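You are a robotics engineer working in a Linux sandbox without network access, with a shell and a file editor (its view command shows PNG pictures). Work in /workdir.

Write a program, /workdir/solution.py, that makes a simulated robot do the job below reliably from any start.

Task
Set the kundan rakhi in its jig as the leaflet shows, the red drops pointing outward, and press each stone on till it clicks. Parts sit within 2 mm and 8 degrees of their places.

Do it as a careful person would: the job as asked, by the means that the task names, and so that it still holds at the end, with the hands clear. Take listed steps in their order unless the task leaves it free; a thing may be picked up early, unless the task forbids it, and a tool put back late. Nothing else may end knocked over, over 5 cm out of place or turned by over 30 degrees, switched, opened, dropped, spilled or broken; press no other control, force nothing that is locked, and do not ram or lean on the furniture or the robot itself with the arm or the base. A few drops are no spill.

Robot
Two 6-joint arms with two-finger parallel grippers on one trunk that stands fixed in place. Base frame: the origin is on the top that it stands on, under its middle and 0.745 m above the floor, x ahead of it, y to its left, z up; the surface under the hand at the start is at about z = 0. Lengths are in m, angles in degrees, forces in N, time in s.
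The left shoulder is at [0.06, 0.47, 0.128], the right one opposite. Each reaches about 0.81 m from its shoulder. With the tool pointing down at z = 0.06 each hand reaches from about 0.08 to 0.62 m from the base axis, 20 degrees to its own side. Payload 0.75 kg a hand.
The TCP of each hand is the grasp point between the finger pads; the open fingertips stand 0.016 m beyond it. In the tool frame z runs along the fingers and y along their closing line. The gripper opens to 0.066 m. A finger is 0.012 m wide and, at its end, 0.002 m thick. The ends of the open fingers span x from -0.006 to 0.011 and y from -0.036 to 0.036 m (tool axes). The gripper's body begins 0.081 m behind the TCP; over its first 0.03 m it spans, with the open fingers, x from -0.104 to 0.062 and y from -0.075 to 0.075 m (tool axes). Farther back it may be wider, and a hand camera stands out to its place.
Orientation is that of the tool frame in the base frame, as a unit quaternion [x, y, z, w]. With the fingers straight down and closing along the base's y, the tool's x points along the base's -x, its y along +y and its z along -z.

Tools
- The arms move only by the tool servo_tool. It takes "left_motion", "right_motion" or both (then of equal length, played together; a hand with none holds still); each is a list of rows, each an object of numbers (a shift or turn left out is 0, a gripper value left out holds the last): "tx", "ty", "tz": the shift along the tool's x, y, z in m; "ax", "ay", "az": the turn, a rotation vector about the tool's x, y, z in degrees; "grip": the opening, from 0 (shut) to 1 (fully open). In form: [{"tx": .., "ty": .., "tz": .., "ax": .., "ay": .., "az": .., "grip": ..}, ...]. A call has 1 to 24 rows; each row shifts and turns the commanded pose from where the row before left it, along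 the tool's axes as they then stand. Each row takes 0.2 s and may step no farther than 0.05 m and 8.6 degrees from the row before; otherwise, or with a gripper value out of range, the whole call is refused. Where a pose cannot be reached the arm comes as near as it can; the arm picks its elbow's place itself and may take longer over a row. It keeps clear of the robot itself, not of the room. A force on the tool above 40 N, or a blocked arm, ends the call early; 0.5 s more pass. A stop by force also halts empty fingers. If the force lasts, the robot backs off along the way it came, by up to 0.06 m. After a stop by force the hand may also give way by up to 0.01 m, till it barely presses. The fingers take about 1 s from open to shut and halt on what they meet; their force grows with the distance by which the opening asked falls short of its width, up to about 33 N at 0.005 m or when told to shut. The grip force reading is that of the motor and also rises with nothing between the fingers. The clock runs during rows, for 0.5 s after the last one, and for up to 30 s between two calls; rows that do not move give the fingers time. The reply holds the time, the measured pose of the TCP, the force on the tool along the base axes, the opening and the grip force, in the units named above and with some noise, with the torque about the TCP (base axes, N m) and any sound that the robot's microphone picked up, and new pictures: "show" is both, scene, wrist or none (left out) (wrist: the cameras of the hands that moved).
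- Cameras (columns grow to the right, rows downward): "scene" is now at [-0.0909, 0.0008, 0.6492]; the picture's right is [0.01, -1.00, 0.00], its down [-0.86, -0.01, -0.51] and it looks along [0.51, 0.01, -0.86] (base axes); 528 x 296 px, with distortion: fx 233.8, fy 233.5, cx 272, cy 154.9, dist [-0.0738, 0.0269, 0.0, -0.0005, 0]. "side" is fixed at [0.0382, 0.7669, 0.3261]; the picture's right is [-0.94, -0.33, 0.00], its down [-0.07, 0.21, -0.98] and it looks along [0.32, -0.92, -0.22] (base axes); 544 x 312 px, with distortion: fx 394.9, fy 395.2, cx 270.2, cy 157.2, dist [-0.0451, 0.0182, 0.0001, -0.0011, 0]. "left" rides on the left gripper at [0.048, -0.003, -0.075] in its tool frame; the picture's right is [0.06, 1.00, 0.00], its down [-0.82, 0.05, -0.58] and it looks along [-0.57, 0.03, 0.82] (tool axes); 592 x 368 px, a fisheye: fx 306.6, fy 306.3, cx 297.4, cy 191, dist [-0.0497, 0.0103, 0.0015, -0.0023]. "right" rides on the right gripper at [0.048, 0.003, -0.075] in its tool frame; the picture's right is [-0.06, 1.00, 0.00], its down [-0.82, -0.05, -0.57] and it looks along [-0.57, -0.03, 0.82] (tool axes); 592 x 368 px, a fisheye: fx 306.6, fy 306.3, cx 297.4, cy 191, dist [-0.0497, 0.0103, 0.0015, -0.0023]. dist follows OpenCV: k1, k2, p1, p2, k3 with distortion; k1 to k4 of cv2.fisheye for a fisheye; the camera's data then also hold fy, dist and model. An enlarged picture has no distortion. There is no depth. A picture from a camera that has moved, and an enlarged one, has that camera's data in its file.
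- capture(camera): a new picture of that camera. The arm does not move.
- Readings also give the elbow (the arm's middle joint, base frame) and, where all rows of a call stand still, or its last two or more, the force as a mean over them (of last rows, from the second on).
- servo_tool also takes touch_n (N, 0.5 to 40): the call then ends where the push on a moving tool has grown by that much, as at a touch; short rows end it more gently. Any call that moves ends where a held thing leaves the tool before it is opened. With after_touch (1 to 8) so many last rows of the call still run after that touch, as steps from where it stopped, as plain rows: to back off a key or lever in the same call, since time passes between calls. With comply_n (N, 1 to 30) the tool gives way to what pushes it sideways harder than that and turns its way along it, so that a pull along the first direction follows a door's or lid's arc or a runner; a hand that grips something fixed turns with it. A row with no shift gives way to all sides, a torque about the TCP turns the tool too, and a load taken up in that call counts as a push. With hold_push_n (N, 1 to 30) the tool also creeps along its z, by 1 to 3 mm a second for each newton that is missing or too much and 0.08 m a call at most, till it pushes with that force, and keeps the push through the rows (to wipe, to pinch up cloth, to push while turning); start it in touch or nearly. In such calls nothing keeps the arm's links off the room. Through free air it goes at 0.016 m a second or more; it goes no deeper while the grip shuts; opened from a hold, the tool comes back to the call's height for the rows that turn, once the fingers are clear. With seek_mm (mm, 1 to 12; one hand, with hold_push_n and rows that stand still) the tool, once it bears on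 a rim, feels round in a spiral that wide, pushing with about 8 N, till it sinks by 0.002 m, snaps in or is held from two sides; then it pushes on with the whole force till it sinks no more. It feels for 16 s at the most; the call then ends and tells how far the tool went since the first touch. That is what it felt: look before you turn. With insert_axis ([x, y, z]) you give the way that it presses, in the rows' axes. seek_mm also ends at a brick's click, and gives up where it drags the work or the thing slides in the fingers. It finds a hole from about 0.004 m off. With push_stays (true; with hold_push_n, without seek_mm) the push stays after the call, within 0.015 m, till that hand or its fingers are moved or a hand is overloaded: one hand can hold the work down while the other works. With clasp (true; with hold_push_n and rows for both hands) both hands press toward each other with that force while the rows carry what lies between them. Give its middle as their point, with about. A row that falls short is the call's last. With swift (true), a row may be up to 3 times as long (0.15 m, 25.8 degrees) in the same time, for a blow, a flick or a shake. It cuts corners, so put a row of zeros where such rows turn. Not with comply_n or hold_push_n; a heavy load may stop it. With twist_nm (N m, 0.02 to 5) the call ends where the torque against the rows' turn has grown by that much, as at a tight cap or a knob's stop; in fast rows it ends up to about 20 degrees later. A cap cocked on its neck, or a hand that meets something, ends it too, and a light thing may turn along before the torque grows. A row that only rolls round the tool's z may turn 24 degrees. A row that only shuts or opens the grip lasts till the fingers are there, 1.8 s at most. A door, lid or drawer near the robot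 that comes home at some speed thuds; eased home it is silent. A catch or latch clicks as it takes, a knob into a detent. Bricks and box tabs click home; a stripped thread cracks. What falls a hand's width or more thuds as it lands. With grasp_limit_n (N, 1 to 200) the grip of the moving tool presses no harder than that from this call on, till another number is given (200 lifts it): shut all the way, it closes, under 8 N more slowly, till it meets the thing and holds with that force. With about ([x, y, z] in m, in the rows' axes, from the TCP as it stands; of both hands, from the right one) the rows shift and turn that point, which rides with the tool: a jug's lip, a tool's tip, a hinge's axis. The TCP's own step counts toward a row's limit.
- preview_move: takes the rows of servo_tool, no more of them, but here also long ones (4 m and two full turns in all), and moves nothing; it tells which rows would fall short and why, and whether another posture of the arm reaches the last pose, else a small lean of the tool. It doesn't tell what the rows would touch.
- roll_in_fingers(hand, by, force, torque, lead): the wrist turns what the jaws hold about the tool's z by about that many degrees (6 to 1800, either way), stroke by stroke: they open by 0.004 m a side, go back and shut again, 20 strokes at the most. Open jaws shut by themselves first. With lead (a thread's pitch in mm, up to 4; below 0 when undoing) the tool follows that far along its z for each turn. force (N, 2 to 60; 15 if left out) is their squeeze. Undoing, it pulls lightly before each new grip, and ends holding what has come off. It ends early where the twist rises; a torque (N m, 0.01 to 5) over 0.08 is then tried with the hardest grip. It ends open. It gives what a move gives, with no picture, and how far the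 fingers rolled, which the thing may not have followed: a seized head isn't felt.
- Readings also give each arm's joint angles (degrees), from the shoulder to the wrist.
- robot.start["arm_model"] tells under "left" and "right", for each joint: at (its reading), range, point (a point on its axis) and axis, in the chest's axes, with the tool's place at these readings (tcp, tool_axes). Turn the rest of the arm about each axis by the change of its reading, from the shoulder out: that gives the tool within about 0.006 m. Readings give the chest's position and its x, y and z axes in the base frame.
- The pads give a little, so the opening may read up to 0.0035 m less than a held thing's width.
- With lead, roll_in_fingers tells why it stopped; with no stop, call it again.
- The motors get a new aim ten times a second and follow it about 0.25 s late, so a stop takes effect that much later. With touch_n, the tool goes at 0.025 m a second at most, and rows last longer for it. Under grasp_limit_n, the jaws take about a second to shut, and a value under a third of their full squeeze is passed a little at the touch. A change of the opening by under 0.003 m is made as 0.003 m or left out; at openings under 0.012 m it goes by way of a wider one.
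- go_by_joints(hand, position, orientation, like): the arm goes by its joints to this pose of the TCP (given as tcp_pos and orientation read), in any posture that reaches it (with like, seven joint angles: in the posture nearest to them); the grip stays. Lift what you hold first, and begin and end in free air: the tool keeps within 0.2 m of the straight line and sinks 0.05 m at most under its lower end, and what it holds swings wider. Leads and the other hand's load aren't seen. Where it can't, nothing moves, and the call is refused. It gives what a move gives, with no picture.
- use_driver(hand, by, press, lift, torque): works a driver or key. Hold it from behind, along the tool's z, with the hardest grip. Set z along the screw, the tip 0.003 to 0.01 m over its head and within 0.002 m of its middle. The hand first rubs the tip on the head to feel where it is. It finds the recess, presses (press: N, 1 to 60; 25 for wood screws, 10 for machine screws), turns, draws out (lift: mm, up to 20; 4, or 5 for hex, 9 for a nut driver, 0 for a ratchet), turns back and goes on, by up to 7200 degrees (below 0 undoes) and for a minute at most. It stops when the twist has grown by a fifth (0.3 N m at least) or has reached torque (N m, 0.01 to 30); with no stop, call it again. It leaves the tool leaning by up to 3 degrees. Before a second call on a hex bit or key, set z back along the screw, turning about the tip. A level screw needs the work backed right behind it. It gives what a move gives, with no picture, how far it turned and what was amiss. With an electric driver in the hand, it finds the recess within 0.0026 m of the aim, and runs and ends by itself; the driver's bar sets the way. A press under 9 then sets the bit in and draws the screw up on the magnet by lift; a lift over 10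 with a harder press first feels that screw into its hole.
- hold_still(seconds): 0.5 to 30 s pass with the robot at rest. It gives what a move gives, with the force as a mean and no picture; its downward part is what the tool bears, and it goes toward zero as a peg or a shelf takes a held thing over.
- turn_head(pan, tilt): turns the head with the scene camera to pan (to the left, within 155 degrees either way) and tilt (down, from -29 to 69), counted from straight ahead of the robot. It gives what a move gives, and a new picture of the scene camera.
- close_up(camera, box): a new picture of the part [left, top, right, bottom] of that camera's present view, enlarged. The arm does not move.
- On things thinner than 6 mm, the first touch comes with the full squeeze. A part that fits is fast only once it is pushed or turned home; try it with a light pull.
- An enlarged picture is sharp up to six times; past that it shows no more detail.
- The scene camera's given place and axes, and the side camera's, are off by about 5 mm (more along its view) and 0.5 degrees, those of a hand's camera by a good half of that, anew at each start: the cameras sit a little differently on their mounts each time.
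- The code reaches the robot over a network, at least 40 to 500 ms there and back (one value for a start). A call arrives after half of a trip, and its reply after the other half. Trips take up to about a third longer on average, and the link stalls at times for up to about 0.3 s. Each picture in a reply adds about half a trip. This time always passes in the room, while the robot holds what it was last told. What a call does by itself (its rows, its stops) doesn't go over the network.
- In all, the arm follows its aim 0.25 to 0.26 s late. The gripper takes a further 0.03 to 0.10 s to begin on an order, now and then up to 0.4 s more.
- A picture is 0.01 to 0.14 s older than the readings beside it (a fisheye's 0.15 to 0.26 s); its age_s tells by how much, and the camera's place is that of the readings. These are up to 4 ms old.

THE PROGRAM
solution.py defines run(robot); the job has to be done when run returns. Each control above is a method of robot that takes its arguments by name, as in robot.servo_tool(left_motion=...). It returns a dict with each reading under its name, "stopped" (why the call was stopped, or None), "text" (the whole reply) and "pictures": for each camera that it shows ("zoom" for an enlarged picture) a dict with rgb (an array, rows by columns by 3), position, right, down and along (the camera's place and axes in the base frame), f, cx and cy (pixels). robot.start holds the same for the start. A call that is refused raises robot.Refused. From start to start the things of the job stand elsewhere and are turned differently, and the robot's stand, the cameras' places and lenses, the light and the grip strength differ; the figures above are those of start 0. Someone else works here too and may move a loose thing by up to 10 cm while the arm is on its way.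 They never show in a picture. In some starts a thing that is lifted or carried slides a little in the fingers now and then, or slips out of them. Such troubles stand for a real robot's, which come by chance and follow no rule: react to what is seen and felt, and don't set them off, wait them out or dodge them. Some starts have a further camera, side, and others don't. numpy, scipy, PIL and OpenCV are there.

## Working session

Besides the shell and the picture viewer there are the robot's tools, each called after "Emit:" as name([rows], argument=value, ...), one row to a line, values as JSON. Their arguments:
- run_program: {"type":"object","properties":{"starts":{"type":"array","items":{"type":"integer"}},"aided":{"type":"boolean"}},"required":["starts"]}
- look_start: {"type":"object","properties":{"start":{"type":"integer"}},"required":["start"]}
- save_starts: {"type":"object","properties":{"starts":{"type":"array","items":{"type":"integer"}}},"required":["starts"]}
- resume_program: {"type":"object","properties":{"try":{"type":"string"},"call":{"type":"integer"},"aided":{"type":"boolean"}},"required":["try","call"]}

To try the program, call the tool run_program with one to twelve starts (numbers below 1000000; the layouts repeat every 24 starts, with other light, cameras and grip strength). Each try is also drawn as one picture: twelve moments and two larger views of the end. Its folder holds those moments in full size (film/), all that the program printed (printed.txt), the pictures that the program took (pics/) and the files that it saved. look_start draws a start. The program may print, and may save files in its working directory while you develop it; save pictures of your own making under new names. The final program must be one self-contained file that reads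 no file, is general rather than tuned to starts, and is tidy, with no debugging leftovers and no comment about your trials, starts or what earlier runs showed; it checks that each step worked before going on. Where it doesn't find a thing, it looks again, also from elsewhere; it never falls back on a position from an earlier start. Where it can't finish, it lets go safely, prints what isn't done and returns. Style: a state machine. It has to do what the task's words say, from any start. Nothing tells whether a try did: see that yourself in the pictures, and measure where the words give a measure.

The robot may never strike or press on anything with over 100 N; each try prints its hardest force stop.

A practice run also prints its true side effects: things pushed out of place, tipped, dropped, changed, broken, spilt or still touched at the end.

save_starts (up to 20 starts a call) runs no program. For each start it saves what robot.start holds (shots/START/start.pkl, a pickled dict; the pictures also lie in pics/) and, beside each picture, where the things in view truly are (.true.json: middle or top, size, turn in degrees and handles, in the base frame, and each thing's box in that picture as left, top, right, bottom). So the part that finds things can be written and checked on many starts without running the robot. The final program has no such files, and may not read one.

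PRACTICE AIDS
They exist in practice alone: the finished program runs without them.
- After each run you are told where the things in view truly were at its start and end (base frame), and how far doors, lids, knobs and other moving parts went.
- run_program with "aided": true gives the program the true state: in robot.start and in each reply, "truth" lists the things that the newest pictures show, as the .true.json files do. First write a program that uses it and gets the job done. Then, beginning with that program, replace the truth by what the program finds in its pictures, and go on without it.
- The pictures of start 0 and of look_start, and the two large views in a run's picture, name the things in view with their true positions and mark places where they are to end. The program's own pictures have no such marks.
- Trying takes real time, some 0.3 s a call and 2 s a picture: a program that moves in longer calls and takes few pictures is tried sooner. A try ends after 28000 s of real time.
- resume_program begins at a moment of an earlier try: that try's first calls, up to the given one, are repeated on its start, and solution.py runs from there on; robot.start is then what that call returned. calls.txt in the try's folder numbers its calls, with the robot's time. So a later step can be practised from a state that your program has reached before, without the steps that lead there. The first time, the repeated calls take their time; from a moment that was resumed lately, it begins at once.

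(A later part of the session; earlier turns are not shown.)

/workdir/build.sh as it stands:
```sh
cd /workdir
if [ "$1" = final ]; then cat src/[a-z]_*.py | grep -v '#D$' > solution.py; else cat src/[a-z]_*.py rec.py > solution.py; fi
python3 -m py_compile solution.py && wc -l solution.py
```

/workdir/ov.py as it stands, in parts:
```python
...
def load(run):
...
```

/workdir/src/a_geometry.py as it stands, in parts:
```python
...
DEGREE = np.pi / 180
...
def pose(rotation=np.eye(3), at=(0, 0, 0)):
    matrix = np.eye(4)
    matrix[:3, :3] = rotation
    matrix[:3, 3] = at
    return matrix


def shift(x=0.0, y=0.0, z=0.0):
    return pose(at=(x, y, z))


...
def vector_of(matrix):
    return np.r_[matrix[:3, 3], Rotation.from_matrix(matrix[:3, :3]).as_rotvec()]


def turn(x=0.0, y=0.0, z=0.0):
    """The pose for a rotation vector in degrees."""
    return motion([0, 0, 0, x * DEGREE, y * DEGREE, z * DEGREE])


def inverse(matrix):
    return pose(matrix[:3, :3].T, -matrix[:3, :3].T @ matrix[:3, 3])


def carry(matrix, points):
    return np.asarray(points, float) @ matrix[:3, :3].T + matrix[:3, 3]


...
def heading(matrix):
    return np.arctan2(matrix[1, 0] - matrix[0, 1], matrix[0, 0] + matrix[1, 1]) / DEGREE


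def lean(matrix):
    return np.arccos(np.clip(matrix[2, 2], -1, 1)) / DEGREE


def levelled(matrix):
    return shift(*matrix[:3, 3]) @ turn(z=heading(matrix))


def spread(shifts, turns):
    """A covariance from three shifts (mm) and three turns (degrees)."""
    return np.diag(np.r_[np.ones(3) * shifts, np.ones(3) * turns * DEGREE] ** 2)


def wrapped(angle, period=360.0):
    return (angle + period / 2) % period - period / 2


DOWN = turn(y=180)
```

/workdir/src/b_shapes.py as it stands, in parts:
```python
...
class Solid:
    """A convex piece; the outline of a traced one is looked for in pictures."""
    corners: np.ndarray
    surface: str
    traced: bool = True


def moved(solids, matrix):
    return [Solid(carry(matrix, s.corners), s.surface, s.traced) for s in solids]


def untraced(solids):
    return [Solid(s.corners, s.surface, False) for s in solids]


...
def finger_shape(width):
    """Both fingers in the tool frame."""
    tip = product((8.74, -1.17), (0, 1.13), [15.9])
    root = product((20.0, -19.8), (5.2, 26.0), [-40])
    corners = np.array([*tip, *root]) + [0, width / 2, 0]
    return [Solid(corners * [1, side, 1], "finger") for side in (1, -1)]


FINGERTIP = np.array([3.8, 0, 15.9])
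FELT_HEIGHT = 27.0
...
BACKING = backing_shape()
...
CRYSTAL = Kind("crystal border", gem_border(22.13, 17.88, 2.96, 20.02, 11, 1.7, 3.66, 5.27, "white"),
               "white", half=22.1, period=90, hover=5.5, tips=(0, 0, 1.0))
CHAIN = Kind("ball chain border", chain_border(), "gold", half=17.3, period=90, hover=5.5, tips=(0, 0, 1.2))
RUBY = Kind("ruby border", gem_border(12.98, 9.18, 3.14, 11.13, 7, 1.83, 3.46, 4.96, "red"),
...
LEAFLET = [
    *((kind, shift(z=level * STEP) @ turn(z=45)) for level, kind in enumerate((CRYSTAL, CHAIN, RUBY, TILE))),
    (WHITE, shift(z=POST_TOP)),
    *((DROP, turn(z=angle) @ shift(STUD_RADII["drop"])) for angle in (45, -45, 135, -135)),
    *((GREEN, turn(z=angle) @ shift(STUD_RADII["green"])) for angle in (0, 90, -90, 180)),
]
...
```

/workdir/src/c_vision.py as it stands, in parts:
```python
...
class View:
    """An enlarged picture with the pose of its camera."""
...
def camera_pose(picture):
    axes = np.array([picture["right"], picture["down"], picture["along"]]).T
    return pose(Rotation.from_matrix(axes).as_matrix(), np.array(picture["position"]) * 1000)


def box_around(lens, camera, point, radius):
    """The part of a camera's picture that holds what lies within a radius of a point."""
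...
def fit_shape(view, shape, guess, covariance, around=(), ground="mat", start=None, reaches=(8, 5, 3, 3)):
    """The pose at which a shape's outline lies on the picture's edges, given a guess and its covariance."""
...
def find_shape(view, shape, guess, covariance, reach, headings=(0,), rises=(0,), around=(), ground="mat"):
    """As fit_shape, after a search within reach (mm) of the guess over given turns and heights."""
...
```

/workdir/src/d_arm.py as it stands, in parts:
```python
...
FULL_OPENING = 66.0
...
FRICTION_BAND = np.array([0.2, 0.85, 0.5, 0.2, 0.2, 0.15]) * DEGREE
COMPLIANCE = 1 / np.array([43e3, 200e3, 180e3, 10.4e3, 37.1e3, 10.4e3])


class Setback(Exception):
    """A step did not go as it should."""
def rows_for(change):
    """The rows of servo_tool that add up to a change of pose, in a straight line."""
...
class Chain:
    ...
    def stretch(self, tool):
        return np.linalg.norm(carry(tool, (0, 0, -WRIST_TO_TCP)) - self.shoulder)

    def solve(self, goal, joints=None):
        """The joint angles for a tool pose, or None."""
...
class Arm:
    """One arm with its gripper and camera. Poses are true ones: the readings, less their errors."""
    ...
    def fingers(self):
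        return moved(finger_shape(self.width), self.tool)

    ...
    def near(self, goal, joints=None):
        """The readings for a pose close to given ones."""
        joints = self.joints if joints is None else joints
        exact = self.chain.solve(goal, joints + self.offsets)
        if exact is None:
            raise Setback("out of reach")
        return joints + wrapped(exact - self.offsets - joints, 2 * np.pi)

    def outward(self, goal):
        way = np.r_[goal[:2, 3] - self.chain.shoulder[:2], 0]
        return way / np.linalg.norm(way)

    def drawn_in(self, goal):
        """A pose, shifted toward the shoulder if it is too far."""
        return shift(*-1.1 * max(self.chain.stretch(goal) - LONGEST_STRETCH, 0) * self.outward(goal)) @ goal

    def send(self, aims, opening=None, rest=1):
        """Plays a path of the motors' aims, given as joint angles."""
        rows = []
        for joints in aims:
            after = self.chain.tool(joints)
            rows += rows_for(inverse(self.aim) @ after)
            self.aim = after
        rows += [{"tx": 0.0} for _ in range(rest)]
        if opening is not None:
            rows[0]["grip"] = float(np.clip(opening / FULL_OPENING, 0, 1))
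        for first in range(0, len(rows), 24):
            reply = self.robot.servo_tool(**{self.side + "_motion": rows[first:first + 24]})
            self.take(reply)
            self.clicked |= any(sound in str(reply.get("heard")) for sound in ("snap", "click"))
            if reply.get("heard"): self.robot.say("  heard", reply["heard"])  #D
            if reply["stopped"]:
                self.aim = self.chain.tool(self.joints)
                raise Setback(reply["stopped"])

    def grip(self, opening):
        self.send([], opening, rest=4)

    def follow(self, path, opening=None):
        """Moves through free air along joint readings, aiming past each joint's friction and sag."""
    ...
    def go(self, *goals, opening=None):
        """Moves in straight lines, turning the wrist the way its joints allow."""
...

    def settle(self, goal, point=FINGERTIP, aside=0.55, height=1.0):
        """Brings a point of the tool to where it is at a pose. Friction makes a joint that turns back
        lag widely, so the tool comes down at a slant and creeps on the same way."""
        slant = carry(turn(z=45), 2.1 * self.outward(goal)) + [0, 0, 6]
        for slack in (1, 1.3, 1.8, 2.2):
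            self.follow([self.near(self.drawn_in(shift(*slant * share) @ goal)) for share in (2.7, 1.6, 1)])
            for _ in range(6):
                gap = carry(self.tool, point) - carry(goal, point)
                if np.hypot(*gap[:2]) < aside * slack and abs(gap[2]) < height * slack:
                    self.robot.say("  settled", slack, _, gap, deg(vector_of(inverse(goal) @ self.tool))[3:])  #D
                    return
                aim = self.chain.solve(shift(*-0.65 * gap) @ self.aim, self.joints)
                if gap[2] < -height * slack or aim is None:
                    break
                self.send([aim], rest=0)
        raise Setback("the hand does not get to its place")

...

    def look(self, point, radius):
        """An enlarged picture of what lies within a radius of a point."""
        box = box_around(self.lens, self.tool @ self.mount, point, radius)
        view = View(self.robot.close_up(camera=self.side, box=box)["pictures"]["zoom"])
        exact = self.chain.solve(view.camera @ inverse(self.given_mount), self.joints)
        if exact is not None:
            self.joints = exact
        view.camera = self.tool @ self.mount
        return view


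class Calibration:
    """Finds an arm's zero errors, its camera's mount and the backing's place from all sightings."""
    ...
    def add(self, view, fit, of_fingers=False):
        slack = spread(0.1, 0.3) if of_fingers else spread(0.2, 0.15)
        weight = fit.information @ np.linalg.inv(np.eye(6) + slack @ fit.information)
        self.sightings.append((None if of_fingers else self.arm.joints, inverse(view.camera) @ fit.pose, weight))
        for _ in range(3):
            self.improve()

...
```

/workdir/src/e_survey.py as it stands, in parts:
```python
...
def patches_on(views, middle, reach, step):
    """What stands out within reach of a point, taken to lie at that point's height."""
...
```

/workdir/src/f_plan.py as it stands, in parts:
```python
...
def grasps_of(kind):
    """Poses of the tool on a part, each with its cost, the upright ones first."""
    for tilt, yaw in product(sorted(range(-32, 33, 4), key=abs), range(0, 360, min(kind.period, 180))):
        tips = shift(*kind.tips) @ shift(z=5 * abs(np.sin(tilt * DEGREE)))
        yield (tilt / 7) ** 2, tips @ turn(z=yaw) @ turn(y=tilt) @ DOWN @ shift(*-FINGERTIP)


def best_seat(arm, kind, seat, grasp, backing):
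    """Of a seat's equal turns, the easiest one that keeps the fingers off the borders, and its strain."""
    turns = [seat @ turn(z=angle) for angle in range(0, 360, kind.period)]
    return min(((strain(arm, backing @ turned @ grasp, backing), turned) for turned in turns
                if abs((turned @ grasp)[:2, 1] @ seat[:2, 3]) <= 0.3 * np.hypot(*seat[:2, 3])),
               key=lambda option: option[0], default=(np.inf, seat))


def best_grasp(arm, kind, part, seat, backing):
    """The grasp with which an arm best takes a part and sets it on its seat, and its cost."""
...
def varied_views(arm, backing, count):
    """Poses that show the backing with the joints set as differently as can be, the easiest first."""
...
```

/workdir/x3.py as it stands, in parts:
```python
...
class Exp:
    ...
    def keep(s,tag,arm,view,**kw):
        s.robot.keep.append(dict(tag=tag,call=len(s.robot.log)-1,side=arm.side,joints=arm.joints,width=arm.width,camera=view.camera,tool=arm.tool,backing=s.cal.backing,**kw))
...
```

View /workdir/pics/m.png

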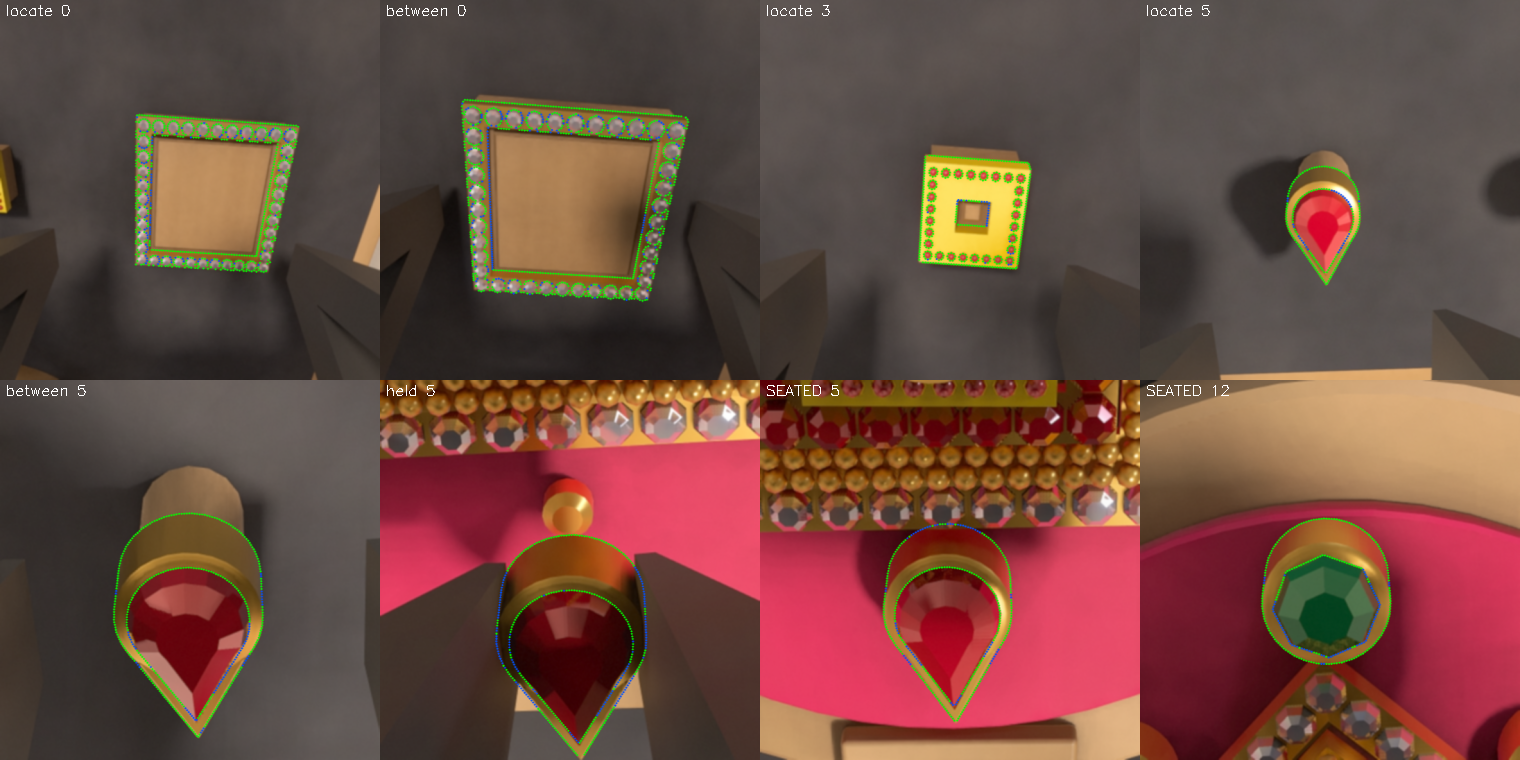

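```bash
cd /workdir && cp -r src old/src_015 && python3 - <<'E'
import re
def sub(path,a,b,count=1):
    s=open(path).read(); assert a in s,(path,a); open(path,'w').write(s.replace(a,b,count))
# shapes: off-centre grip on the crystal border
sub('src/b_shapes.py','hover=5.5, tips=(0, 0, 1.0))\nCHAIN','hover=5.5, tips=(11, 0, 1.0))\nCHAIN')
sub('src/f_plan.py','''    for tilt, yaw in product(sorted(range(-32, 33, 4), key=abs), range(0, 360, min(kind.period, 180))):
        tips = shift(*kind.tips) @ shift(z=5 * abs(np.sin(tilt * DEGREE)))
        yield (tilt / 7) ** 2, tips @ turn(z=yaw) @ turn(y=tilt) @ DOWN @ shift(*-FINGERTIP)''',
'''    tilts, flips = sorted(range(-32, 33, 4), key=abs), (0, 180) if kind.tips[0] else (0,)
    for tilt, side, flip in product(tilts, range(0, 360, kind.period), flips):
        tips = turn(z=side) @ shift(*kind.tips) @ shift(z=5 * abs(np.sin(tilt * DEGREE)))
        yield (tilt / 8) ** 2, tips @ turn(z=flip) @ turn(y=tilt) @ DOWN @ shift(*-FINGERTIP)''')
s=open('src/d_arm.py').read()
a=s.index('    def send(self'); b=s.index('    def grip(self')
s=s[:a]+'''    def play(self, rows, **options):
        """Calls servo_tool, and tells why it stopped if it did."""
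        reply = self.robot.servo_tool(**{self.side + "_motion": rows}, **options)
        self.take(reply)
        self.clicked |= any(sound in str(reply.get("heard")) for sound in ("snap", "click"))
        if reply.get("heard") or reply["stopped"]: self.robot.say("  heard", reply.get("heard"), reply["stopped"])  #D
        if reply["stopped"]:
            self.aim = self.chain.tool(self.joints)
        return reply["stopped"]

    def send(self, aims, opening=None, rest=1):
        """Plays a path of the motors' aims, given as joint angles."""
        rows, aim = [], self.aim
        for after in map(self.chain.tool, aims):
            rows += rows_for(inverse(aim) @ after)
            aim = after
        rows += [{"tx": 0.0} for _ in range(rest)]
        if opening is not None:
            rows[0]["grip"] = float(np.clip(opening / FULL_OPENING, 0, 1))
        for first in range(0, len(rows), 24):
            stopped = self.play(rows[first:first + 24])
            if stopped:
                raise Setback(stopped)
        self.aim = aim

'''+s[b:]
a=s.index('    def settle(self'); b=s.index('    def look(self')
s=s[:a]+'''    def gap(self, goal, point):
        """How far a point of the tool lies from where it is at a pose."""
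        return carry(self.tool, point) - carry(goal, point)

    def creep(self, goal, point, aside, height, steps=6, stride=6.0):
        """Sinks a point of the tool to where it is at a pose by the readings; tells if it got there."""
        for step in range(steps + 1):
            gap = self.gap(goal, point)
            if stride < 6: self.robot.say("     creep", gap, self.push)  #D
            if np.hypot(*gap[:2]) < aside and abs(gap[2]) < height:
                return True
            aim = self.chain.solve(shift(*-0.65 * np.r_[gap[:2], min(gap[2], stride)]) @ self.aim, self.joints)
            if step == steps or gap[2] < -height or aim is None:
                return False
            self.send([aim], rest=0)

    def settle(self, goal, point, aside, height):
        """As creep, from free air. Friction makes a joint that turns back lag widely,
        so the tool comes down at a slant and creeps on the same way."""
        slant = carry(turn(z=45), 2.1 * self.outward(goal)) + [0, 0, 6]
        for slack in (1, 1.3, 1.8, 2.5):
            self.follow([self.near(self.drawn_in(shift(*slant * share) @ goal)) for share in (2.7, 1.6, 1)])
            first = self.gap(goal, point) - slant  #D
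            if self.creep(goal, point, aside * slack, height * slack):
                self.robot.say("  settled", slack, first, self.gap(goal, point), round(self.chain.stretch(goal)))  #D
                return
        raise Setback("the hand does not get to its place")

    def feel_in(self, force):
        """Sinks straight down, feels for a hole in a small spiral and pushes home with a force."""
        down = self.aim[:3, :3].T @ [0, 0, -1]
        stopped = self.play([{"tx": 0.0}] * 4, hold_push_n=force, seek_mm=3, insert_axis=down.tolist())
        self.aim = self.chain.tool(self.joints)

'''+s[b:]
s=s.replace('COMPLIANCE = 1 / np.array([43e3, 200e3, 180e3, 10.4e3, 37.1e3, 10.4e3])\n','')
s=s.replace('        stopped = self.play([{"tx": 0.0}] * 4','        self.play([{"tx": 0.0}] * 4')
open('src/d_arm.py','w').write(s)
E
cat > src/g_job.py <<'E'


# -------------------------------------------------------------- state machine

# Heights over the backing's felt.
ON_POST, ON_MAT, ON_TABLE = -7.0, -17.0, -27.0
TRAVEL_HEIGHT = 42.0

CHART_HEIGHT = 19.0
HEAD_TURNS = ((0, 57), (35, 57), (-35, 57), (0, 40), (0, 69), (70, 57), (-70, 57))
JIG_WIDTH = 100.0
GOOD_SUPPORT = 0.45
MOST_DOUBT = 14.0
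MOST_SETBACKS = 10


class Job:
    """Each state is a method that does its step, checks it and returns the next state."""

    def __init__(self, robot):
        self.robot = robot
        self.arms = [Arm(robot, side) for side in ("left", "right")]
        self.arm = None
        self.step = 0           # the leaflet's step that is being done
        self.setbacks = 0       # at this step
        self.surveys = 0
        self.jig = None
        self.patches = []       # what the head camera saw lying about
        self.refuted = []       # places where this step's part is not
        self.backings = {}      # the backing's pose by each arm's own measure
        self.part = None        # the part's pose where it lies
        self.grasp = None       # the tool's pose on the part, as planned
        self.held = None        # the part's pose in the tool frame, while it is held
        self.seat = None        # the part's pose on the backing

    def run(self):
        state = self.survey
        state = self.robot.resume(self) or state  #D
        while state:
            self.robot.mark(self, state)  #D
            try:
                state = state()
            except (Setback, self.robot.Refused) as setback:
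                print(f"Step {self.step + 1}: {setback}")
                self.robot.say("SETBACK", setback)  #D
                self.setbacks += 1
                state = self.recover if self.setbacks <= MOST_SETBACKS else self.give_up
            if self.setbacks > MOST_SETBACKS + 2:
                break
        if self.step < len(LEAFLET):
            print("Not done:", ", ".join(kind.name for kind, _ in LEAFLET[self.step:]))

    @property
    def kind(self):
        return LEAFLET[self.step][0]

    @property
    def backing(self):
        return self.backing_for(self.arm)

    def backing_for(self, arm):
        return self.backings.get(arm, shift(*self.jig[:2], FELT_HEIGHT))

    def built(self):
        """The parts that are set, on the backing."""
        return [solid for kind, seat in LEAFLET[:self.step] for solid in moved(kind.shape, seat)]

    def rakhi(self):
        return moved(BACKING + self.built(), self.backing)

    def is_holding(self):
        return self.held is not None and abs(self.arm.width + 1.2 - 2 * self.kind.half) < 2

    def off_seat(self, part):
        """How far a pose of the part is from its seat: aside, above, turned and leaning."""
        off = inverse(self.backing @ self.seat) @ part
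        return np.hypot(*off[:2, 3]), off[2, 3], abs(wrapped(heading(off), self.kind.period)), lean(off)

    def over_seat(self, height):
        """The tool's pose that holds the part over its seat."""
        return shift(z=height) @ self.backing @ self.seat @ inverse(self.held)

    # Moves and looks that several states share.

    def travel(self, goal, opening=None):
        self.arm.go(raised(self.arm.tool), raised(goal), goal, opening=opening)

    def sight(self, shape, guess, radius, uncertainty, reach, around=(), **search):
        view = self.arm.look(guess[:3, 3], radius + reach)
        fit = find_shape(view, shape, guess, uncertainty, reach, around=[*self.arm.fingers(), *around], **search)
        self.robot.sighted(self, view, guess, fit)  #D
        return view, fit

    def sight_part(self, guess, uncertainty, reach, around=(), **search):
        """The part's pose near a guess, or None."""
        kind = self.kind
        view, fit = self.sight(kind.shape, guess, 1.5 * kind.half + 3, uncertainty, reach, around, **search)
        return fit.pose if fit.support > GOOD_SUPPORT else None

    def sight_backing(self):
        in_hand = [] if self.held is None else moved(self.kind.shape, self.arm.tool @ self.held)
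        for scale in (1, 3):
            _, fit = self.sight(BACKING + untraced(self.built()), levelled(self.backing), 50,
                                spread(1.5, (0.4, 0.4, 1)) * scale ** 2, 5 * scale, in_hand,
                                headings=np.array([-2, 0, 2]) * scale, rises=np.array([-1, 0, 1]) * scale)
            if fit.support > GOOD_SUPPORT:
                self.backings[self.arm] = fit.pose
                return
        raise Setback("the backing is not seen")

    def sight_held(self):
        for scale in (1, 3):
            part = self.sight_part(self.arm.tool @ self.held, spread(1, 2) * scale ** 2, 3 * scale, self.rakhi())
            if part is not None:
                self.held = inverse(self.arm.tool) @ part
                return
        raise Setback("the part is not seen in the fingers")

    def open_and_lift(self):
        arm = self.arm
        arm.grip(2 * self.kind.half + 3.6)
        self.part, self.held = arm.tool @ self.held, None
        arm.go(shift(z=20) @ arm.tool)
        arm.grip(2 * self.kind.half + 25)

    # The states.

    def survey(self):
        """Finds the jig and what lies around it with the head camera."""
        for arm in self.arms:
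            park(arm)
        for pan, tilt in HEAD_TURNS:
            lens = self.robot.turn_head(pan=pan, tilt=tilt)["pictures"]["scene"]
            whole = self.scene_view([0, 0, *lens["rgb"].shape[1::-1]])
            jig = jig_among(patches_on([whole], (300, 0, CHART_HEIGHT), 600, 3))
            if jig is None:
                continue
            views = [self.scene_view(box_around(lens, camera_pose(lens), jig.middle + [x, y, 0], 115))
                     for x, y in product((-60, 110), (-150, 150))]
            self.patches = patches_on(views, jig.middle, 350, 1)
            self.jig = (jig_among(self.patches) or jig).middle
            self.robot.say("  jig", self.jig, len(self.patches))  #D
            return self.choose
        raise Setback("the jig is not seen")

    def scene_view(self, box):
        return View(self.robot.close_up(camera="scene", box=box)["pictures"]["zoom"])

    def choose(self):
        """Picks the part for the leaflet's next step, and the arm and grasp for it."""
        if self.step == len(LEAFLET):
            return self.finish
        kind, seat = LEAFLET[self.step]
        doubts = [patch.doubt(2 * kind.half, kind.surface) for patch in self.patches]
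        options = []
        for arm, (index, doubt) in product(self.arms, enumerate(doubts)):
            if doubt < min(min(doubts) + 3, MOST_DOUBT):
                backing = self.backing_for(arm)
                part = shift(*(self.patches[index].middle - self.jig)[:2], ON_POST) @ levelled(backing)
                cost, grasp = best_grasp(arm, kind, part, seat, backing)
                if grasp is not None:
                    options.append((cost + 2 * (arm is not self.arm), index, arm, part, grasp))
        if not options:
            self.patches = []
            raise Setback(f"no {kind.name} is seen within reach")
        cost, index, arm, self.part, self.grasp = min(options, key=lambda option: option[0])
        self.robot.say("  plan", arm.side, round(cost, 1), round(doubts[index], 1), self.part[:3, 3], "tilt", round(180 - lean(self.grasp)))  #D
        if self.arm not in (None, arm):
            park(self.arm)
        self.arm = arm
        if arm not in self.backings:
            return self.calibrate
        del self.patches[index]
        return self.locate

    def calibrate(self):
        """Learns the arm's errors from views of the backing and of its own fingers."""
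        arm, shape = self.arm, BACKING + untraced(self.built())
        calibration = Calibration(arm, self.backing)
        views = varied_views(arm, self.backing, 10)
        for tool in views:
            self.travel(shift(*calibration.backing[:3, 3] - calibration.first[:3, 3]) @ tool, FULL_OPENING)
            if calibration.sightings:
                view, fit = self.sight(shape, calibration.backing, 52, spread(5, 3), 10,
                                       headings=(-2, 0, 2), rises=(-4, 0, 4))
            else:
                view, fit = self.sight(shape, calibration.backing, 50, spread(15, 6), 30,
                                       headings=range(-42, 43, 6), rises=range(-18, 19, 6))
                fit = fit_shape(view, shape, fit.pose, spread(15, 6), arm.fingers(), reaches=(14, 8, 5, 3, 3))
            if fit.support > GOOD_SUPPORT:
                calibration.add(view, fit)
        if len(calibration.sightings) < 5:
            raise Setback("the backing is not seen")
        ray = FINGERTIP - arm.mount[:3, 3]
        self.travel(pose(views[0][:3, :3], calibration.backing[:3, 3]) @ shift(*-FINGERTIP - 0.55 * ray))
        for opening in (45, 30):
            arm.grip(opening)
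            view = arm.look(carry(arm.tool, FINGERTIP), 32)
            fit = find_shape(view, finger_shape(arm.width), arm.tool, spread(4, 0.4), 10,
                             rises=(-6, -3, 0, 3, 6), around=moved(shape, calibration.backing))
            self.robot.say("   fingers", deg(vector_of(inverse(arm.tool) @ fit.pose)), round(fit.support, 2), fit.edges)  #D
            if fit.support > GOOD_SUPPORT:
                calibration.add(view, fit, of_fingers=True)
        self.backings[arm] = calibration.backing
        self.robot.say("  offsets", np.degrees(arm.offsets), "mount", deg(vector_of(inverse(arm.given_mount) @ arm.mount)), "B", deg(vector_of(self.backing)))  #D
        return self.choose

    def locate(self):
        """Finds the part with the hand camera."""
        kind = self.kind
        self.travel(shift(z=35) @ self.part @ self.grasp, 2 * kind.half + 14)
        part = self.sight_part(self.part, spread(8, (0.5, 0.5, 10)), 18, rises=(0, -10),
                               headings=range(0, kind.period, 15 if kind.is_stone else 6))
        if part is None:
            raise Setback(f"the {kind.name} is not there")
        self.part = levelled(part)
        return self.take

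    def take(self):
        """Grips the part."""
        arm, kind = self.arm, self.kind
        _, self.grasp = best_grasp(arm, kind, self.part, LEAFLET[self.step][1], self.backing)
        if self.grasp is None:
            raise Setback(f"the {kind.name} is out of reach")
        goal = shift(z=14) @ self.part @ self.grasp
        if np.linalg.norm(vector_of(inverse(arm.tool) @ goal)[3:]) > 15 * DEGREE:
            self.travel(goal)
        else:
            arm.go(goal)
        part = self.sight_part(self.part, spread(2, (0.5, 0.5, 3)), 3)
        if part is None:
            raise Setback(f"the {kind.name} is not there")
        self.part = levelled(part)
        arm.settle(self.part @ self.grasp, FINGERTIP, aside=0.8, height=0.45)
        self.sight_part(self.part, spread(2, (0.5, 0.5, 3)), 3)  #D
        before = arm.tool  #D
        arm.clicked = False
        arm.grip(0)
        self.robot.say("   width", round(arm.width - 2 * kind.half, 1), "moved", (arm.tool - before)[:3, 3])  #D
        self.held = inverse(self.grasp)
        if not self.is_holding():
            raise Setback(f"the fingers did not close on the {kind.name}")
        return self.bring

    def bring(self):
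        """Carries the part to just over its seat."""
        arm, kind = self.arm, self.kind
        _, self.seat = best_seat(arm, kind, LEAFLET[self.step][1], inverse(self.held), self.backing)
        arm.go(shift(z=12) @ arm.tool)
        self.travel(self.over_seat(kind.hover + 9))
        self.sight_held()
        self.sight_backing()
        arm.settle(self.over_seat(kind.hover), self.held[:3, 3], aside=0.6, height=1.0)
        self.sight_held()
        self.robot.say("   hover", self.off_seat_now())  #D
        return self.press if kind.is_stone else self.lower

    def off_seat_now(self):  #D
        return deg(vector_of(inverse(self.backing @ self.seat) @ self.arm.tool @ self.held))  #D

    def lower(self):
        """Lowers a border or the tile over its step."""
        arm = self.arm
        if not arm.creep(self.over_seat(1.6), self.held[:3, 3], aside=0.7, height=0.7, steps=10, stride=3.0):
            aside, above, _, _ = self.off_seat(arm.tool @ self.held)
            if above > 2.6 and aside > 0.7 or above > 3.4:
                arm.feel_in(8)
        self.robot.say("   lowered", self.off_seat_now(), arm.push)  #D
        return self.release

    def press(self):
        """Presses a stone on its stud till it clicks."""
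        arm = self.arm
        for force in (18, 24, 28):
            arm.feel_in(force)
            self.robot.say("   push", force, self.off_seat_now(), arm.push)  #D
            if arm.clicked:
                return self.release
            aside, above, _, _ = self.off_seat(arm.tool @ self.held)
            if aside > 3.5 or above > 2.8:
                break
        raise Setback(f"the {self.kind.name} did not click")

    def release(self):
        self.open_and_lift()
        return self.inspect

    def inspect(self):
        """Checks that the part sits in its place."""
        self.sight_backing()
        part = self.sight_part(self.backing @ self.seat, spread(2, (2, 2, 5)), 4, self.rakhi())
        if part is not None:
            self.robot.say("   SEATED", np.array(self.off_seat(part)))  #D
        self.step, self.setbacks, self.refuted = self.step + 1, 0, []
        return self.choose

    def recover(self):
        """Gets the hand clear after a setback and takes the step up again."""
        if self.is_holding():
            return self.release if self.arm.clicked else self.bring
        return self.give_up

    def give_up(self):
        return self.finish

    def finish(self):
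        """Takes the hands clear."""
        for arm in self.arms:
            park(arm)


def raised(tool):
    """A tool's pose, lifted till the fingertips pass over everything."""
    lowest = carry(tool, FINGERTIP + [[0, 35, 0], [0, -35, 0]])[:, 2].min()
    return shift(z=max(FELT_HEIGHT + TRAVEL_HEIGHT - lowest, 0)) @ tool


def park(arm):
    place = shift(*arm.chain.shoulder + [270, 0, 130]) @ DOWN
    if np.linalg.norm(arm.tool[:3, 3] - place[:3, 3]) > 30:
        arm.go(shift(z=max(130 - arm.tool[2, 3], 0)) @ arm.tool, place)


def jig_among(patches):
    jig = min(patches, key=lambda patch: patch.doubt(JIG_WIDTH, "red"), default=None)
    return jig if jig and jig.doubt(JIG_WIDTH, "red") < 5 else None


def run(robot):
    robot = Rec(robot)  #D
    try: Job(robot).run()  #D
    finally: robot.save()  #D
    return  #D
    Job(robot).run()
E
cat > rec.py <<'E'


import pickle, os, sys, types
np.set_printoptions(precision=2, suppress=True, linewidth=200)
RESUME = None
class _P(pickle.Pickler):
    def persistent_id(s, o):
        if isinstance(o, Rec): return 'robot'
        if isinstance(o, type) and globals().get(o.__name__) is o and o.__name__ in ('Arm', 'Chain', 'Patch', 'Solid', 'Kind', 'Calibration'): return o.__name__
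class Rec:
    def __init__(s, robot):
        s._r = robot; s.start = robot.start; s.Refused = robot.Refused; s.note = None; s.base = 0
        if RESUME: s.start = pickle.load(open(f'/workdir/runs/{RESUME[0]}/log.pkl', 'rb'))[0][2]; s.base = RESUME[1]
        s.log = [('start', {}, s.start, None)]; s.out = open('notes.txt', 'w'); s.now = robot.start.get('t', 0); s.keep = []; s.states = []
    def __getattr__(s, n):
        f = getattr(s._r, n)
        def g(**kw):
            r = f(**kw); d = dict(r)
            d['pictures'] = {c: {k: v for k, v in p.items() if k != 'rgb'} for c, p in r.get('pictures', {}).items()}
            s.log.append((n, kw, d, s.note)); s.now = r.get('t', s.now); return r
        return g
    def say(s, *a):
        print('[%d %.0fs]' % (s.base + len(s.log) - 1, s.now), *a, file=s.out, flush=True)
    def mark(s, job, state):
        import io
        s.say(state.__name__, job.step, job.kind.name if job.step < 13 else '')
        lens = [a.__dict__.pop('lens') for a in job.arms]
        b = io.BytesIO(); _P(b).dump(job.__dict__); s.states.append((s.base + len(s.log) - 1, state.__name__, b.getvalue()))
        for a, l in zip(job.arms, lens): a.lens = l
    def resume(s, job):
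        import io
        if not RESUME: return None
        st = [x for x in pickle.load(open(f'/workdir/runs/{RESUME[0]}/states.pkl', 'rb')) if x[0] == RESUME[1]]
        st = [x for x in st if x[1] == RESUME[2]] or st
        u = type('U', (pickle.Unpickler,), dict(persistent_load=lambda _, n: s if n == 'robot' else globals()[n]))
        fresh = job.arms
        job.__dict__.update(u(io.BytesIO(st[0][2])).load())
        for a, f in zip(job.arms, fresh): a.__dict__ = {**f.__dict__, **a.__dict__}
        return getattr(job, RESUME[2])
    def sighted(s, job, view, guess, fit):
        f = sys._getframe(2); names = []
        while f.f_code.co_name != 'run': names.append(f.f_code.co_name); f = f.f_back
        tag = '/'.join(n.replace('sight_', '') for n in names[::-1] if n != 'sight_part')
        s.say('  ', tag, deg(vector_of(inverse(guess) @ fit.pose)), round(fit.support, 2), fit.edges)
        a = job.arm
        s.keep.append(dict(tag=tag, call=len(s.log) - 1, side=a.side, camera=view.camera, tool=a.tool, width=a.width, guess=guess, pose=fit.pose, support=fit.support, edges=fit.edges, kind=job.kind.name, backing=job.backing, step=job.step, held=job.held))
    def save(s):
        pickle.dump(s.log, open('log.pkl', 'wb')); pickle.dump(s.keep, open('keep.pkl', 'wb')); pickle.dump(s.states, open('states.pkl', 'wb'))
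def deg(v): return np.r_[v[:3], np.degrees(v[3:])]
E
sh build.sh
```

```text
1243 solution.py
```

Emit:
run_program(starts=[0,8,3,13])

```text
start 0: the program ran to its end; ended at 1086 s after 618 calls; force stops 0; side effects: rk round1 is still touched; picture: runs/018_start0/film.png
truly, at the start (base frame, m): crystal border middle [0.385, 0.195, 0.023], turned -90.0 degrees; ball chain border middle [0.303, 0.27, 0.023], turned -90.0 degrees; ruby border middle [0.385, 0.27, 0.023], turned -90.0 degrees; centre tile middle [0.315, 0.197, 0.022], turned -90.0 degrees; drop stone middle [0.408, -0.045, 0.024], turned 0.0 degrees; drop stone middle [0.408, -0.125, 0.024], turned 0.0 degrees; drop stone middle [0.364, -0.085, 0.024], turned 0.0 degrees; drop stone middle [0.32, -0.165, 0.024], turned 0.0 degrees; round stone middle [0.405, -0.085, 0.024], turned -90.0 degrees; round stone middle [0.361, -0.165, 0.024], turned -90.0 degrees; round stone middle [0.317, -0.045, 0.024], turned -90.0 degrees; round stone middle [0.317, -0.125, 0.024], turned -90.0 degrees; round stone middle [0.361, -0.125, 0.024], turned -90.0 degrees; rakhi backing middle [0.298, 0.065, 0.034], turned -90.0 degrees; rakhi tie middle [0.255, 0.169, 0.014]; rakhi board middle [0.323, 0.065, 0.014], turned -90.0 degrees
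truly, at the end (base frame, m): crystal border middle [0.293, 0.061, 0.031], turned -97.0 degrees; ball chain border middle [0.294, 0.061, 0.034], turned -97.0 degrees; ruby border middle [0.294, 0.061, 0.037], turned -97.0 degrees; centre tile middle [0.294, 0.061, 0.04], turned -97.0 degrees; drop stone middle [0.29, 0.031, 0.034], turned -97.0 degrees; drop stone middle [0.297, 0.092, 0.032], turned 83.0 degrees; drop stone middle [0.263, 0.065, 0.034], turned 176.0 degrees; drop stone middle [0.324, 0.058, 0.032], turned -11.0 degrees; round stone middle [0.406, -0.083, 0.024], turned -90.0 degrees; round stone middle [0.331, -0.473, 0.244], turned -118.0 degrees; round stone middle [0.323, 0.085, 0.032], turned -6.0 degrees; round stone middle [0.27, 0.091, 0.034], turned 175.0 degrees; round stone middle [0.294, 0.062, 0.046], turned -52.0 degrees; orange t-shirt middle [0.321, 0.505, 0.032], its own corners (two of the hem, then the upper outer ends) [[0.242, 0.5, 0.001], [0.314, 0.508, 0.001], [0.37, 0.406, 0.001], [0.266, 0.581, 0.001]], the middle of its top edge [0.405, 0.482, 0.005], 20% lying open; rakhi tie middle [0.232, 0.164, 0.014]
Step 12: the green stone did not click
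Step 12: the green stone did not click
Step 12: the green stone did not click
Step 12: the green stone did not click
Step 12: the hand does not get to its place
Step 12: the hand does not get to its place
Step 12: the hand does not get to its place
Step 12: the hand does not get to its place
Step 12: the green stone did not click
Step 12: the part is not seen in the fingers
Step 12: the part is not seen in the fingers
Not done: green stone, green stone

start 8: the program ran to its end; ended at 131 s after 94 calls; force stops 0; side effects: none; picture: runs/018_start8/film.png
truly, at the start (base frame, m): crystal border middle [0.435, -0.005, 0.023], turned -90.0 degrees; ball chain border middle [0.353, 0.07, 0.023], turned -90.0 degrees; ruby border middle [0.435, 0.07, 0.023], turned -90.0 degrees; centre tile middle [0.365, -0.003, 0.022], turned -90.0 degrees; drop stone middle [0.458, -0.325, 0.024], turned 0.0 degrees; drop stone middle [0.414, -0.285, 0.024], turned 0.0 degrees; drop stone middle [0.37, -0.365, 0.024], turned 0.0 degrees; round stone middle [0.455, -0.285, 0.024], turned -90.0 degrees; round stone middle [0.411, -0.365, 0.024], turned -90.0 degrees; round stone middle [0.367, -0.245, 0.024], turned -90.0 degrees; round stone middle [0.367, -0.325, 0.024], turned -90.0 degrees; round stone middle [0.411, -0.325, 0.024], turned -90.0 degrees; orange t-shirt middle [0.371, 0.305, 0.032], its own corners (two of the hem, then the upper outer ends) [[0.292, 0.3, 0.001], [0.364, 0.308, 0.001], [0.42, 0.206, 0.001], [0.316, 0.381, 0.001]], the middle of its top edge [0.455, 0.282, 0.005], 20% lying open; rakhi tie middle [0.308, -0.237, 0.014]; rakhi backing middle [0.348, -0.135, 0.034], turned -90.0 degrees; rakhi board middle [0.373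, -0.135, 0.014], turned -90.0 degrees
truly, at the end (base frame, m): crystal border middle [0.348, -0.135, 0.03], turned -135.0 degrees; ball chain border middle [0.353, 0.07, 0.023], turned -90.0 degrees; ruby border middle [0.435, 0.07, 0.023], turned -90.0 degrees; centre tile middle [0.365, -0.003, 0.022], turned -90.0 degrees; drop stone middle [0.414, -0.285, 0.024], turned 0.0 degrees; drop stone middle [0.37, -0.365, 0.024], turned 0.0 degrees; round stone middle [0.411, -0.365, 0.024], turned -90.0 degrees; round stone middle [0.367, -0.245, 0.024], turned -90.0 degrees; round stone middle [0.367, -0.325, 0.024], turned -90.0 degrees; round stone middle [0.411, -0.325, 0.024], turned -90.0 degrees; orange t-shirt middle [0.371, 0.305, 0.032], its own corners (two of the hem, then the upper outer ends) [[0.292, 0.3, 0.001], [0.364, 0.308, 0.001], [0.42, 0.206, 0.001], [0.316, 0.381, 0.001]], the middle of its top edge [0.455, 0.282, 0.005], 20% lying open; rakhi tie middle [0.308, -0.237, 0.014]; rakhi backing middle [0.348, -0.135, 0.034], turned -90.0 degrees; rakhi board middle [0.373, -0.135, 0.014], turned -90.0 degrees
Step 2: the hand does not get to its place
Not done: ball chain border, ruby border, centre tile, white stone, red drop stone, red drop stone, red drop stone, red drop stone, green stone, green stone, green stone, green stone

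start 3: the program ran to its end; ended at 638 s after 458 calls; force stops 0; side effects: none; picture: runs/018_start3/film.png
truly, at the start (base frame, m): crystal border middle [0.385, 0.195, 0.023], turned -90.0 degrees; ball chain border middle [0.303, 0.27, 0.023], turned -90.0 degrees; ruby border middle [0.385, 0.27, 0.023], turned -90.0 degrees; centre tile middle [0.315, 0.197, 0.022], turned -90.0 degrees; drop stone middle [0.408, -0.045, 0.024], turned 0.0 degrees; drop stone middle [0.408, -0.125, 0.024], turned 0.0 degrees; drop stone middle [0.364, -0.085, 0.024], turned 0.0 degrees; drop stone middle [0.32, -0.165, 0.024], turned 0.0 degrees; round stone middle [0.405, -0.085, 0.024], turned -90.0 degrees; round stone middle [0.361, -0.165, 0.024], turned -90.0 degrees; round stone middle [0.317, -0.045, 0.024], turned -90.0 degrees; round stone middle [0.317, -0.125, 0.024], turned -90.0 degrees; round stone middle [0.361, -0.125, 0.024], turned -90.0 degrees; rakhi backing middle [0.298, 0.065, 0.034], turned -90.0 degrees; rakhi tie middle [0.255, 0.169, 0.014]; rakhi board middle [0.323, 0.065, 0.014], turned -90.0 degrees
truly, at the end (base frame, m): crystal border middle [0.298, 0.067, 0.03], turned -136.0 degrees; ball chain border middle [0.298, 0.066, 0.033], turned -137.0 degrees; ruby border middle [0.298, 0.066, 0.036], turned -137.0 degrees; centre tile middle [0.298, 0.066, 0.038], turned -46.0 degrees; drop stone middle [0.276, 0.045, 0.031], turned -137.0 degrees; drop stone middle [0.32, 0.087, 0.031], turned 44.0 degrees; drop stone middle [0.277, 0.088, 0.031], turned 132.0 degrees; drop stone middle [0.319, 0.044, 0.031], turned -49.0 degrees; round stone middle [0.261, 0.067, 0.031], turned 0.0 degrees; round stone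 middle [0.297, 0.029, 0.031], turned -47.0 degrees; round stone middle [0.335, 0.065, 0.031], turned -47.0 degrees; round stone middle [0.299, 0.103, 0.031], turned 136.0 degrees; round stone middle [0.298, 0.066, 0.044], turned -90.0 degrees; orange t-shirt middle [0.321, 0.504, 0.032], its own corners (two of the hem, then the upper outer ends) [[0.242, 0.5, 0.001], [0.314, 0.508, 0.001], [0.37, 0.406, 0.001], [0.266, 0.581, 0.001]], the middle of its top edge [0.405, 0.482, 0.005], 20% lying open; rakhi tie middle [0.256, 0.169, 0.014]; rakhi leaflet middle [0.571, 0.125, 0.133], turned -92.0 degrees

start 13: the program ran to its end; ended at 142 s after 74 calls; force stops 0; side effects: none; picture: runs/018_start13/film.png
truly, at the start (base frame, m): crystal border middle [0.435, -0.005, 0.023], turned -90.0 degrees; ball chain border middle [0.353, 0.07, 0.023], turned -90.0 degrees; ruby border middle [0.435, 0.07, 0.023], turned -90.0 degrees; centre tile middle [0.365, -0.003, 0.022], turned -90.0 degrees; drop stone middle [0.458, -0.245, 0.024], turned 0.0 degrees; drop stone middle [0.458, -0.325, 0.024], turned 0.0 degrees; drop stone middle [0.414, -0.285, 0.024], turned 0.0 degrees; drop stone middle [0.37, -0.365, 0.024], turned 0.0 degrees; round stone middle [0.455, -0.285, 0.024], turned -90.0 degrees; round stone middle [0.411, -0.365, 0.024], turned -90.0 degrees; round stone middle [0.367, -0.245, 0.024], turned -90.0 degrees; round stone middle [0.367, -0.325, 0.024], turned -90.0 degrees; round stone middle [0.411, -0.325, 0.024], turned -90.0 degrees; rakhi tie middle [0.305, -0.031, 0.014]; rakhi backing middle [0.348, -0.135, 0.034], turned -90.0 degrees; rakhi board middle [0.373, -0.135, 0.014], turned -90.0 degrees
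truly, at the end (base frame, m): crystal border middle [0.348, -0.135, 0.03], turned -135.0 degrees; ball chain border middle [0.353, 0.07, 0.023], turned -90.0 degrees; ruby border middle [0.435, 0.07, 0.023], turned -90.0 degrees; centre tile middle [0.365, -0.003, 0.022], turned -90.0 degrees; drop stone middle [0.458, -0.245, 0.024], turned 0.0 degrees; drop stone middle [0.458, -0.325, 0.024], turned 0.0 degrees; drop stone middle [0.414, -0.285, 0.024], turned 0.0 degrees; drop stone middle [0.37, -0.365, 0.024], turned 0.0 degrees; round stone middle [0.411, -0.365, 0.024], turned -90.0 degrees; round stone middle [0.367, -0.245, 0.024], turned -90.0 degrees; round stone middle [0.367, -0.325, 0.024], turned -90.0 degrees; round stone middle [0.411, -0.325, 0.024], turned -90.0 degrees; orange t-shirt middle [0.371, 0.304, 0.032], its own corners (two of the hem, then the upper outer ends) [[0.292, 0.3, 0.001], [0.364, 0.308, 0.001], [0.42, 0.206, 0.001], [0.316, 0.381, 0.001]], the middle of its top edge [0.455, 0.282, 0.005], 20% lying open; rakhi tie middle [0.308, -0.238, 0.014]; rakhi backing middle [0.348, -0.135, 0.034], turned -90.0 degrees; rakhi board middle [0.373, -0.135, 0.014], turned -90.0 degrees
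Step 2: the ball chain border is not there
Not done: ball chain border, ruby border, centre tile, white stone, red drop stone, red drop stone, red drop stone, red drop stone, green stone, green stone, green stone, green stone
```

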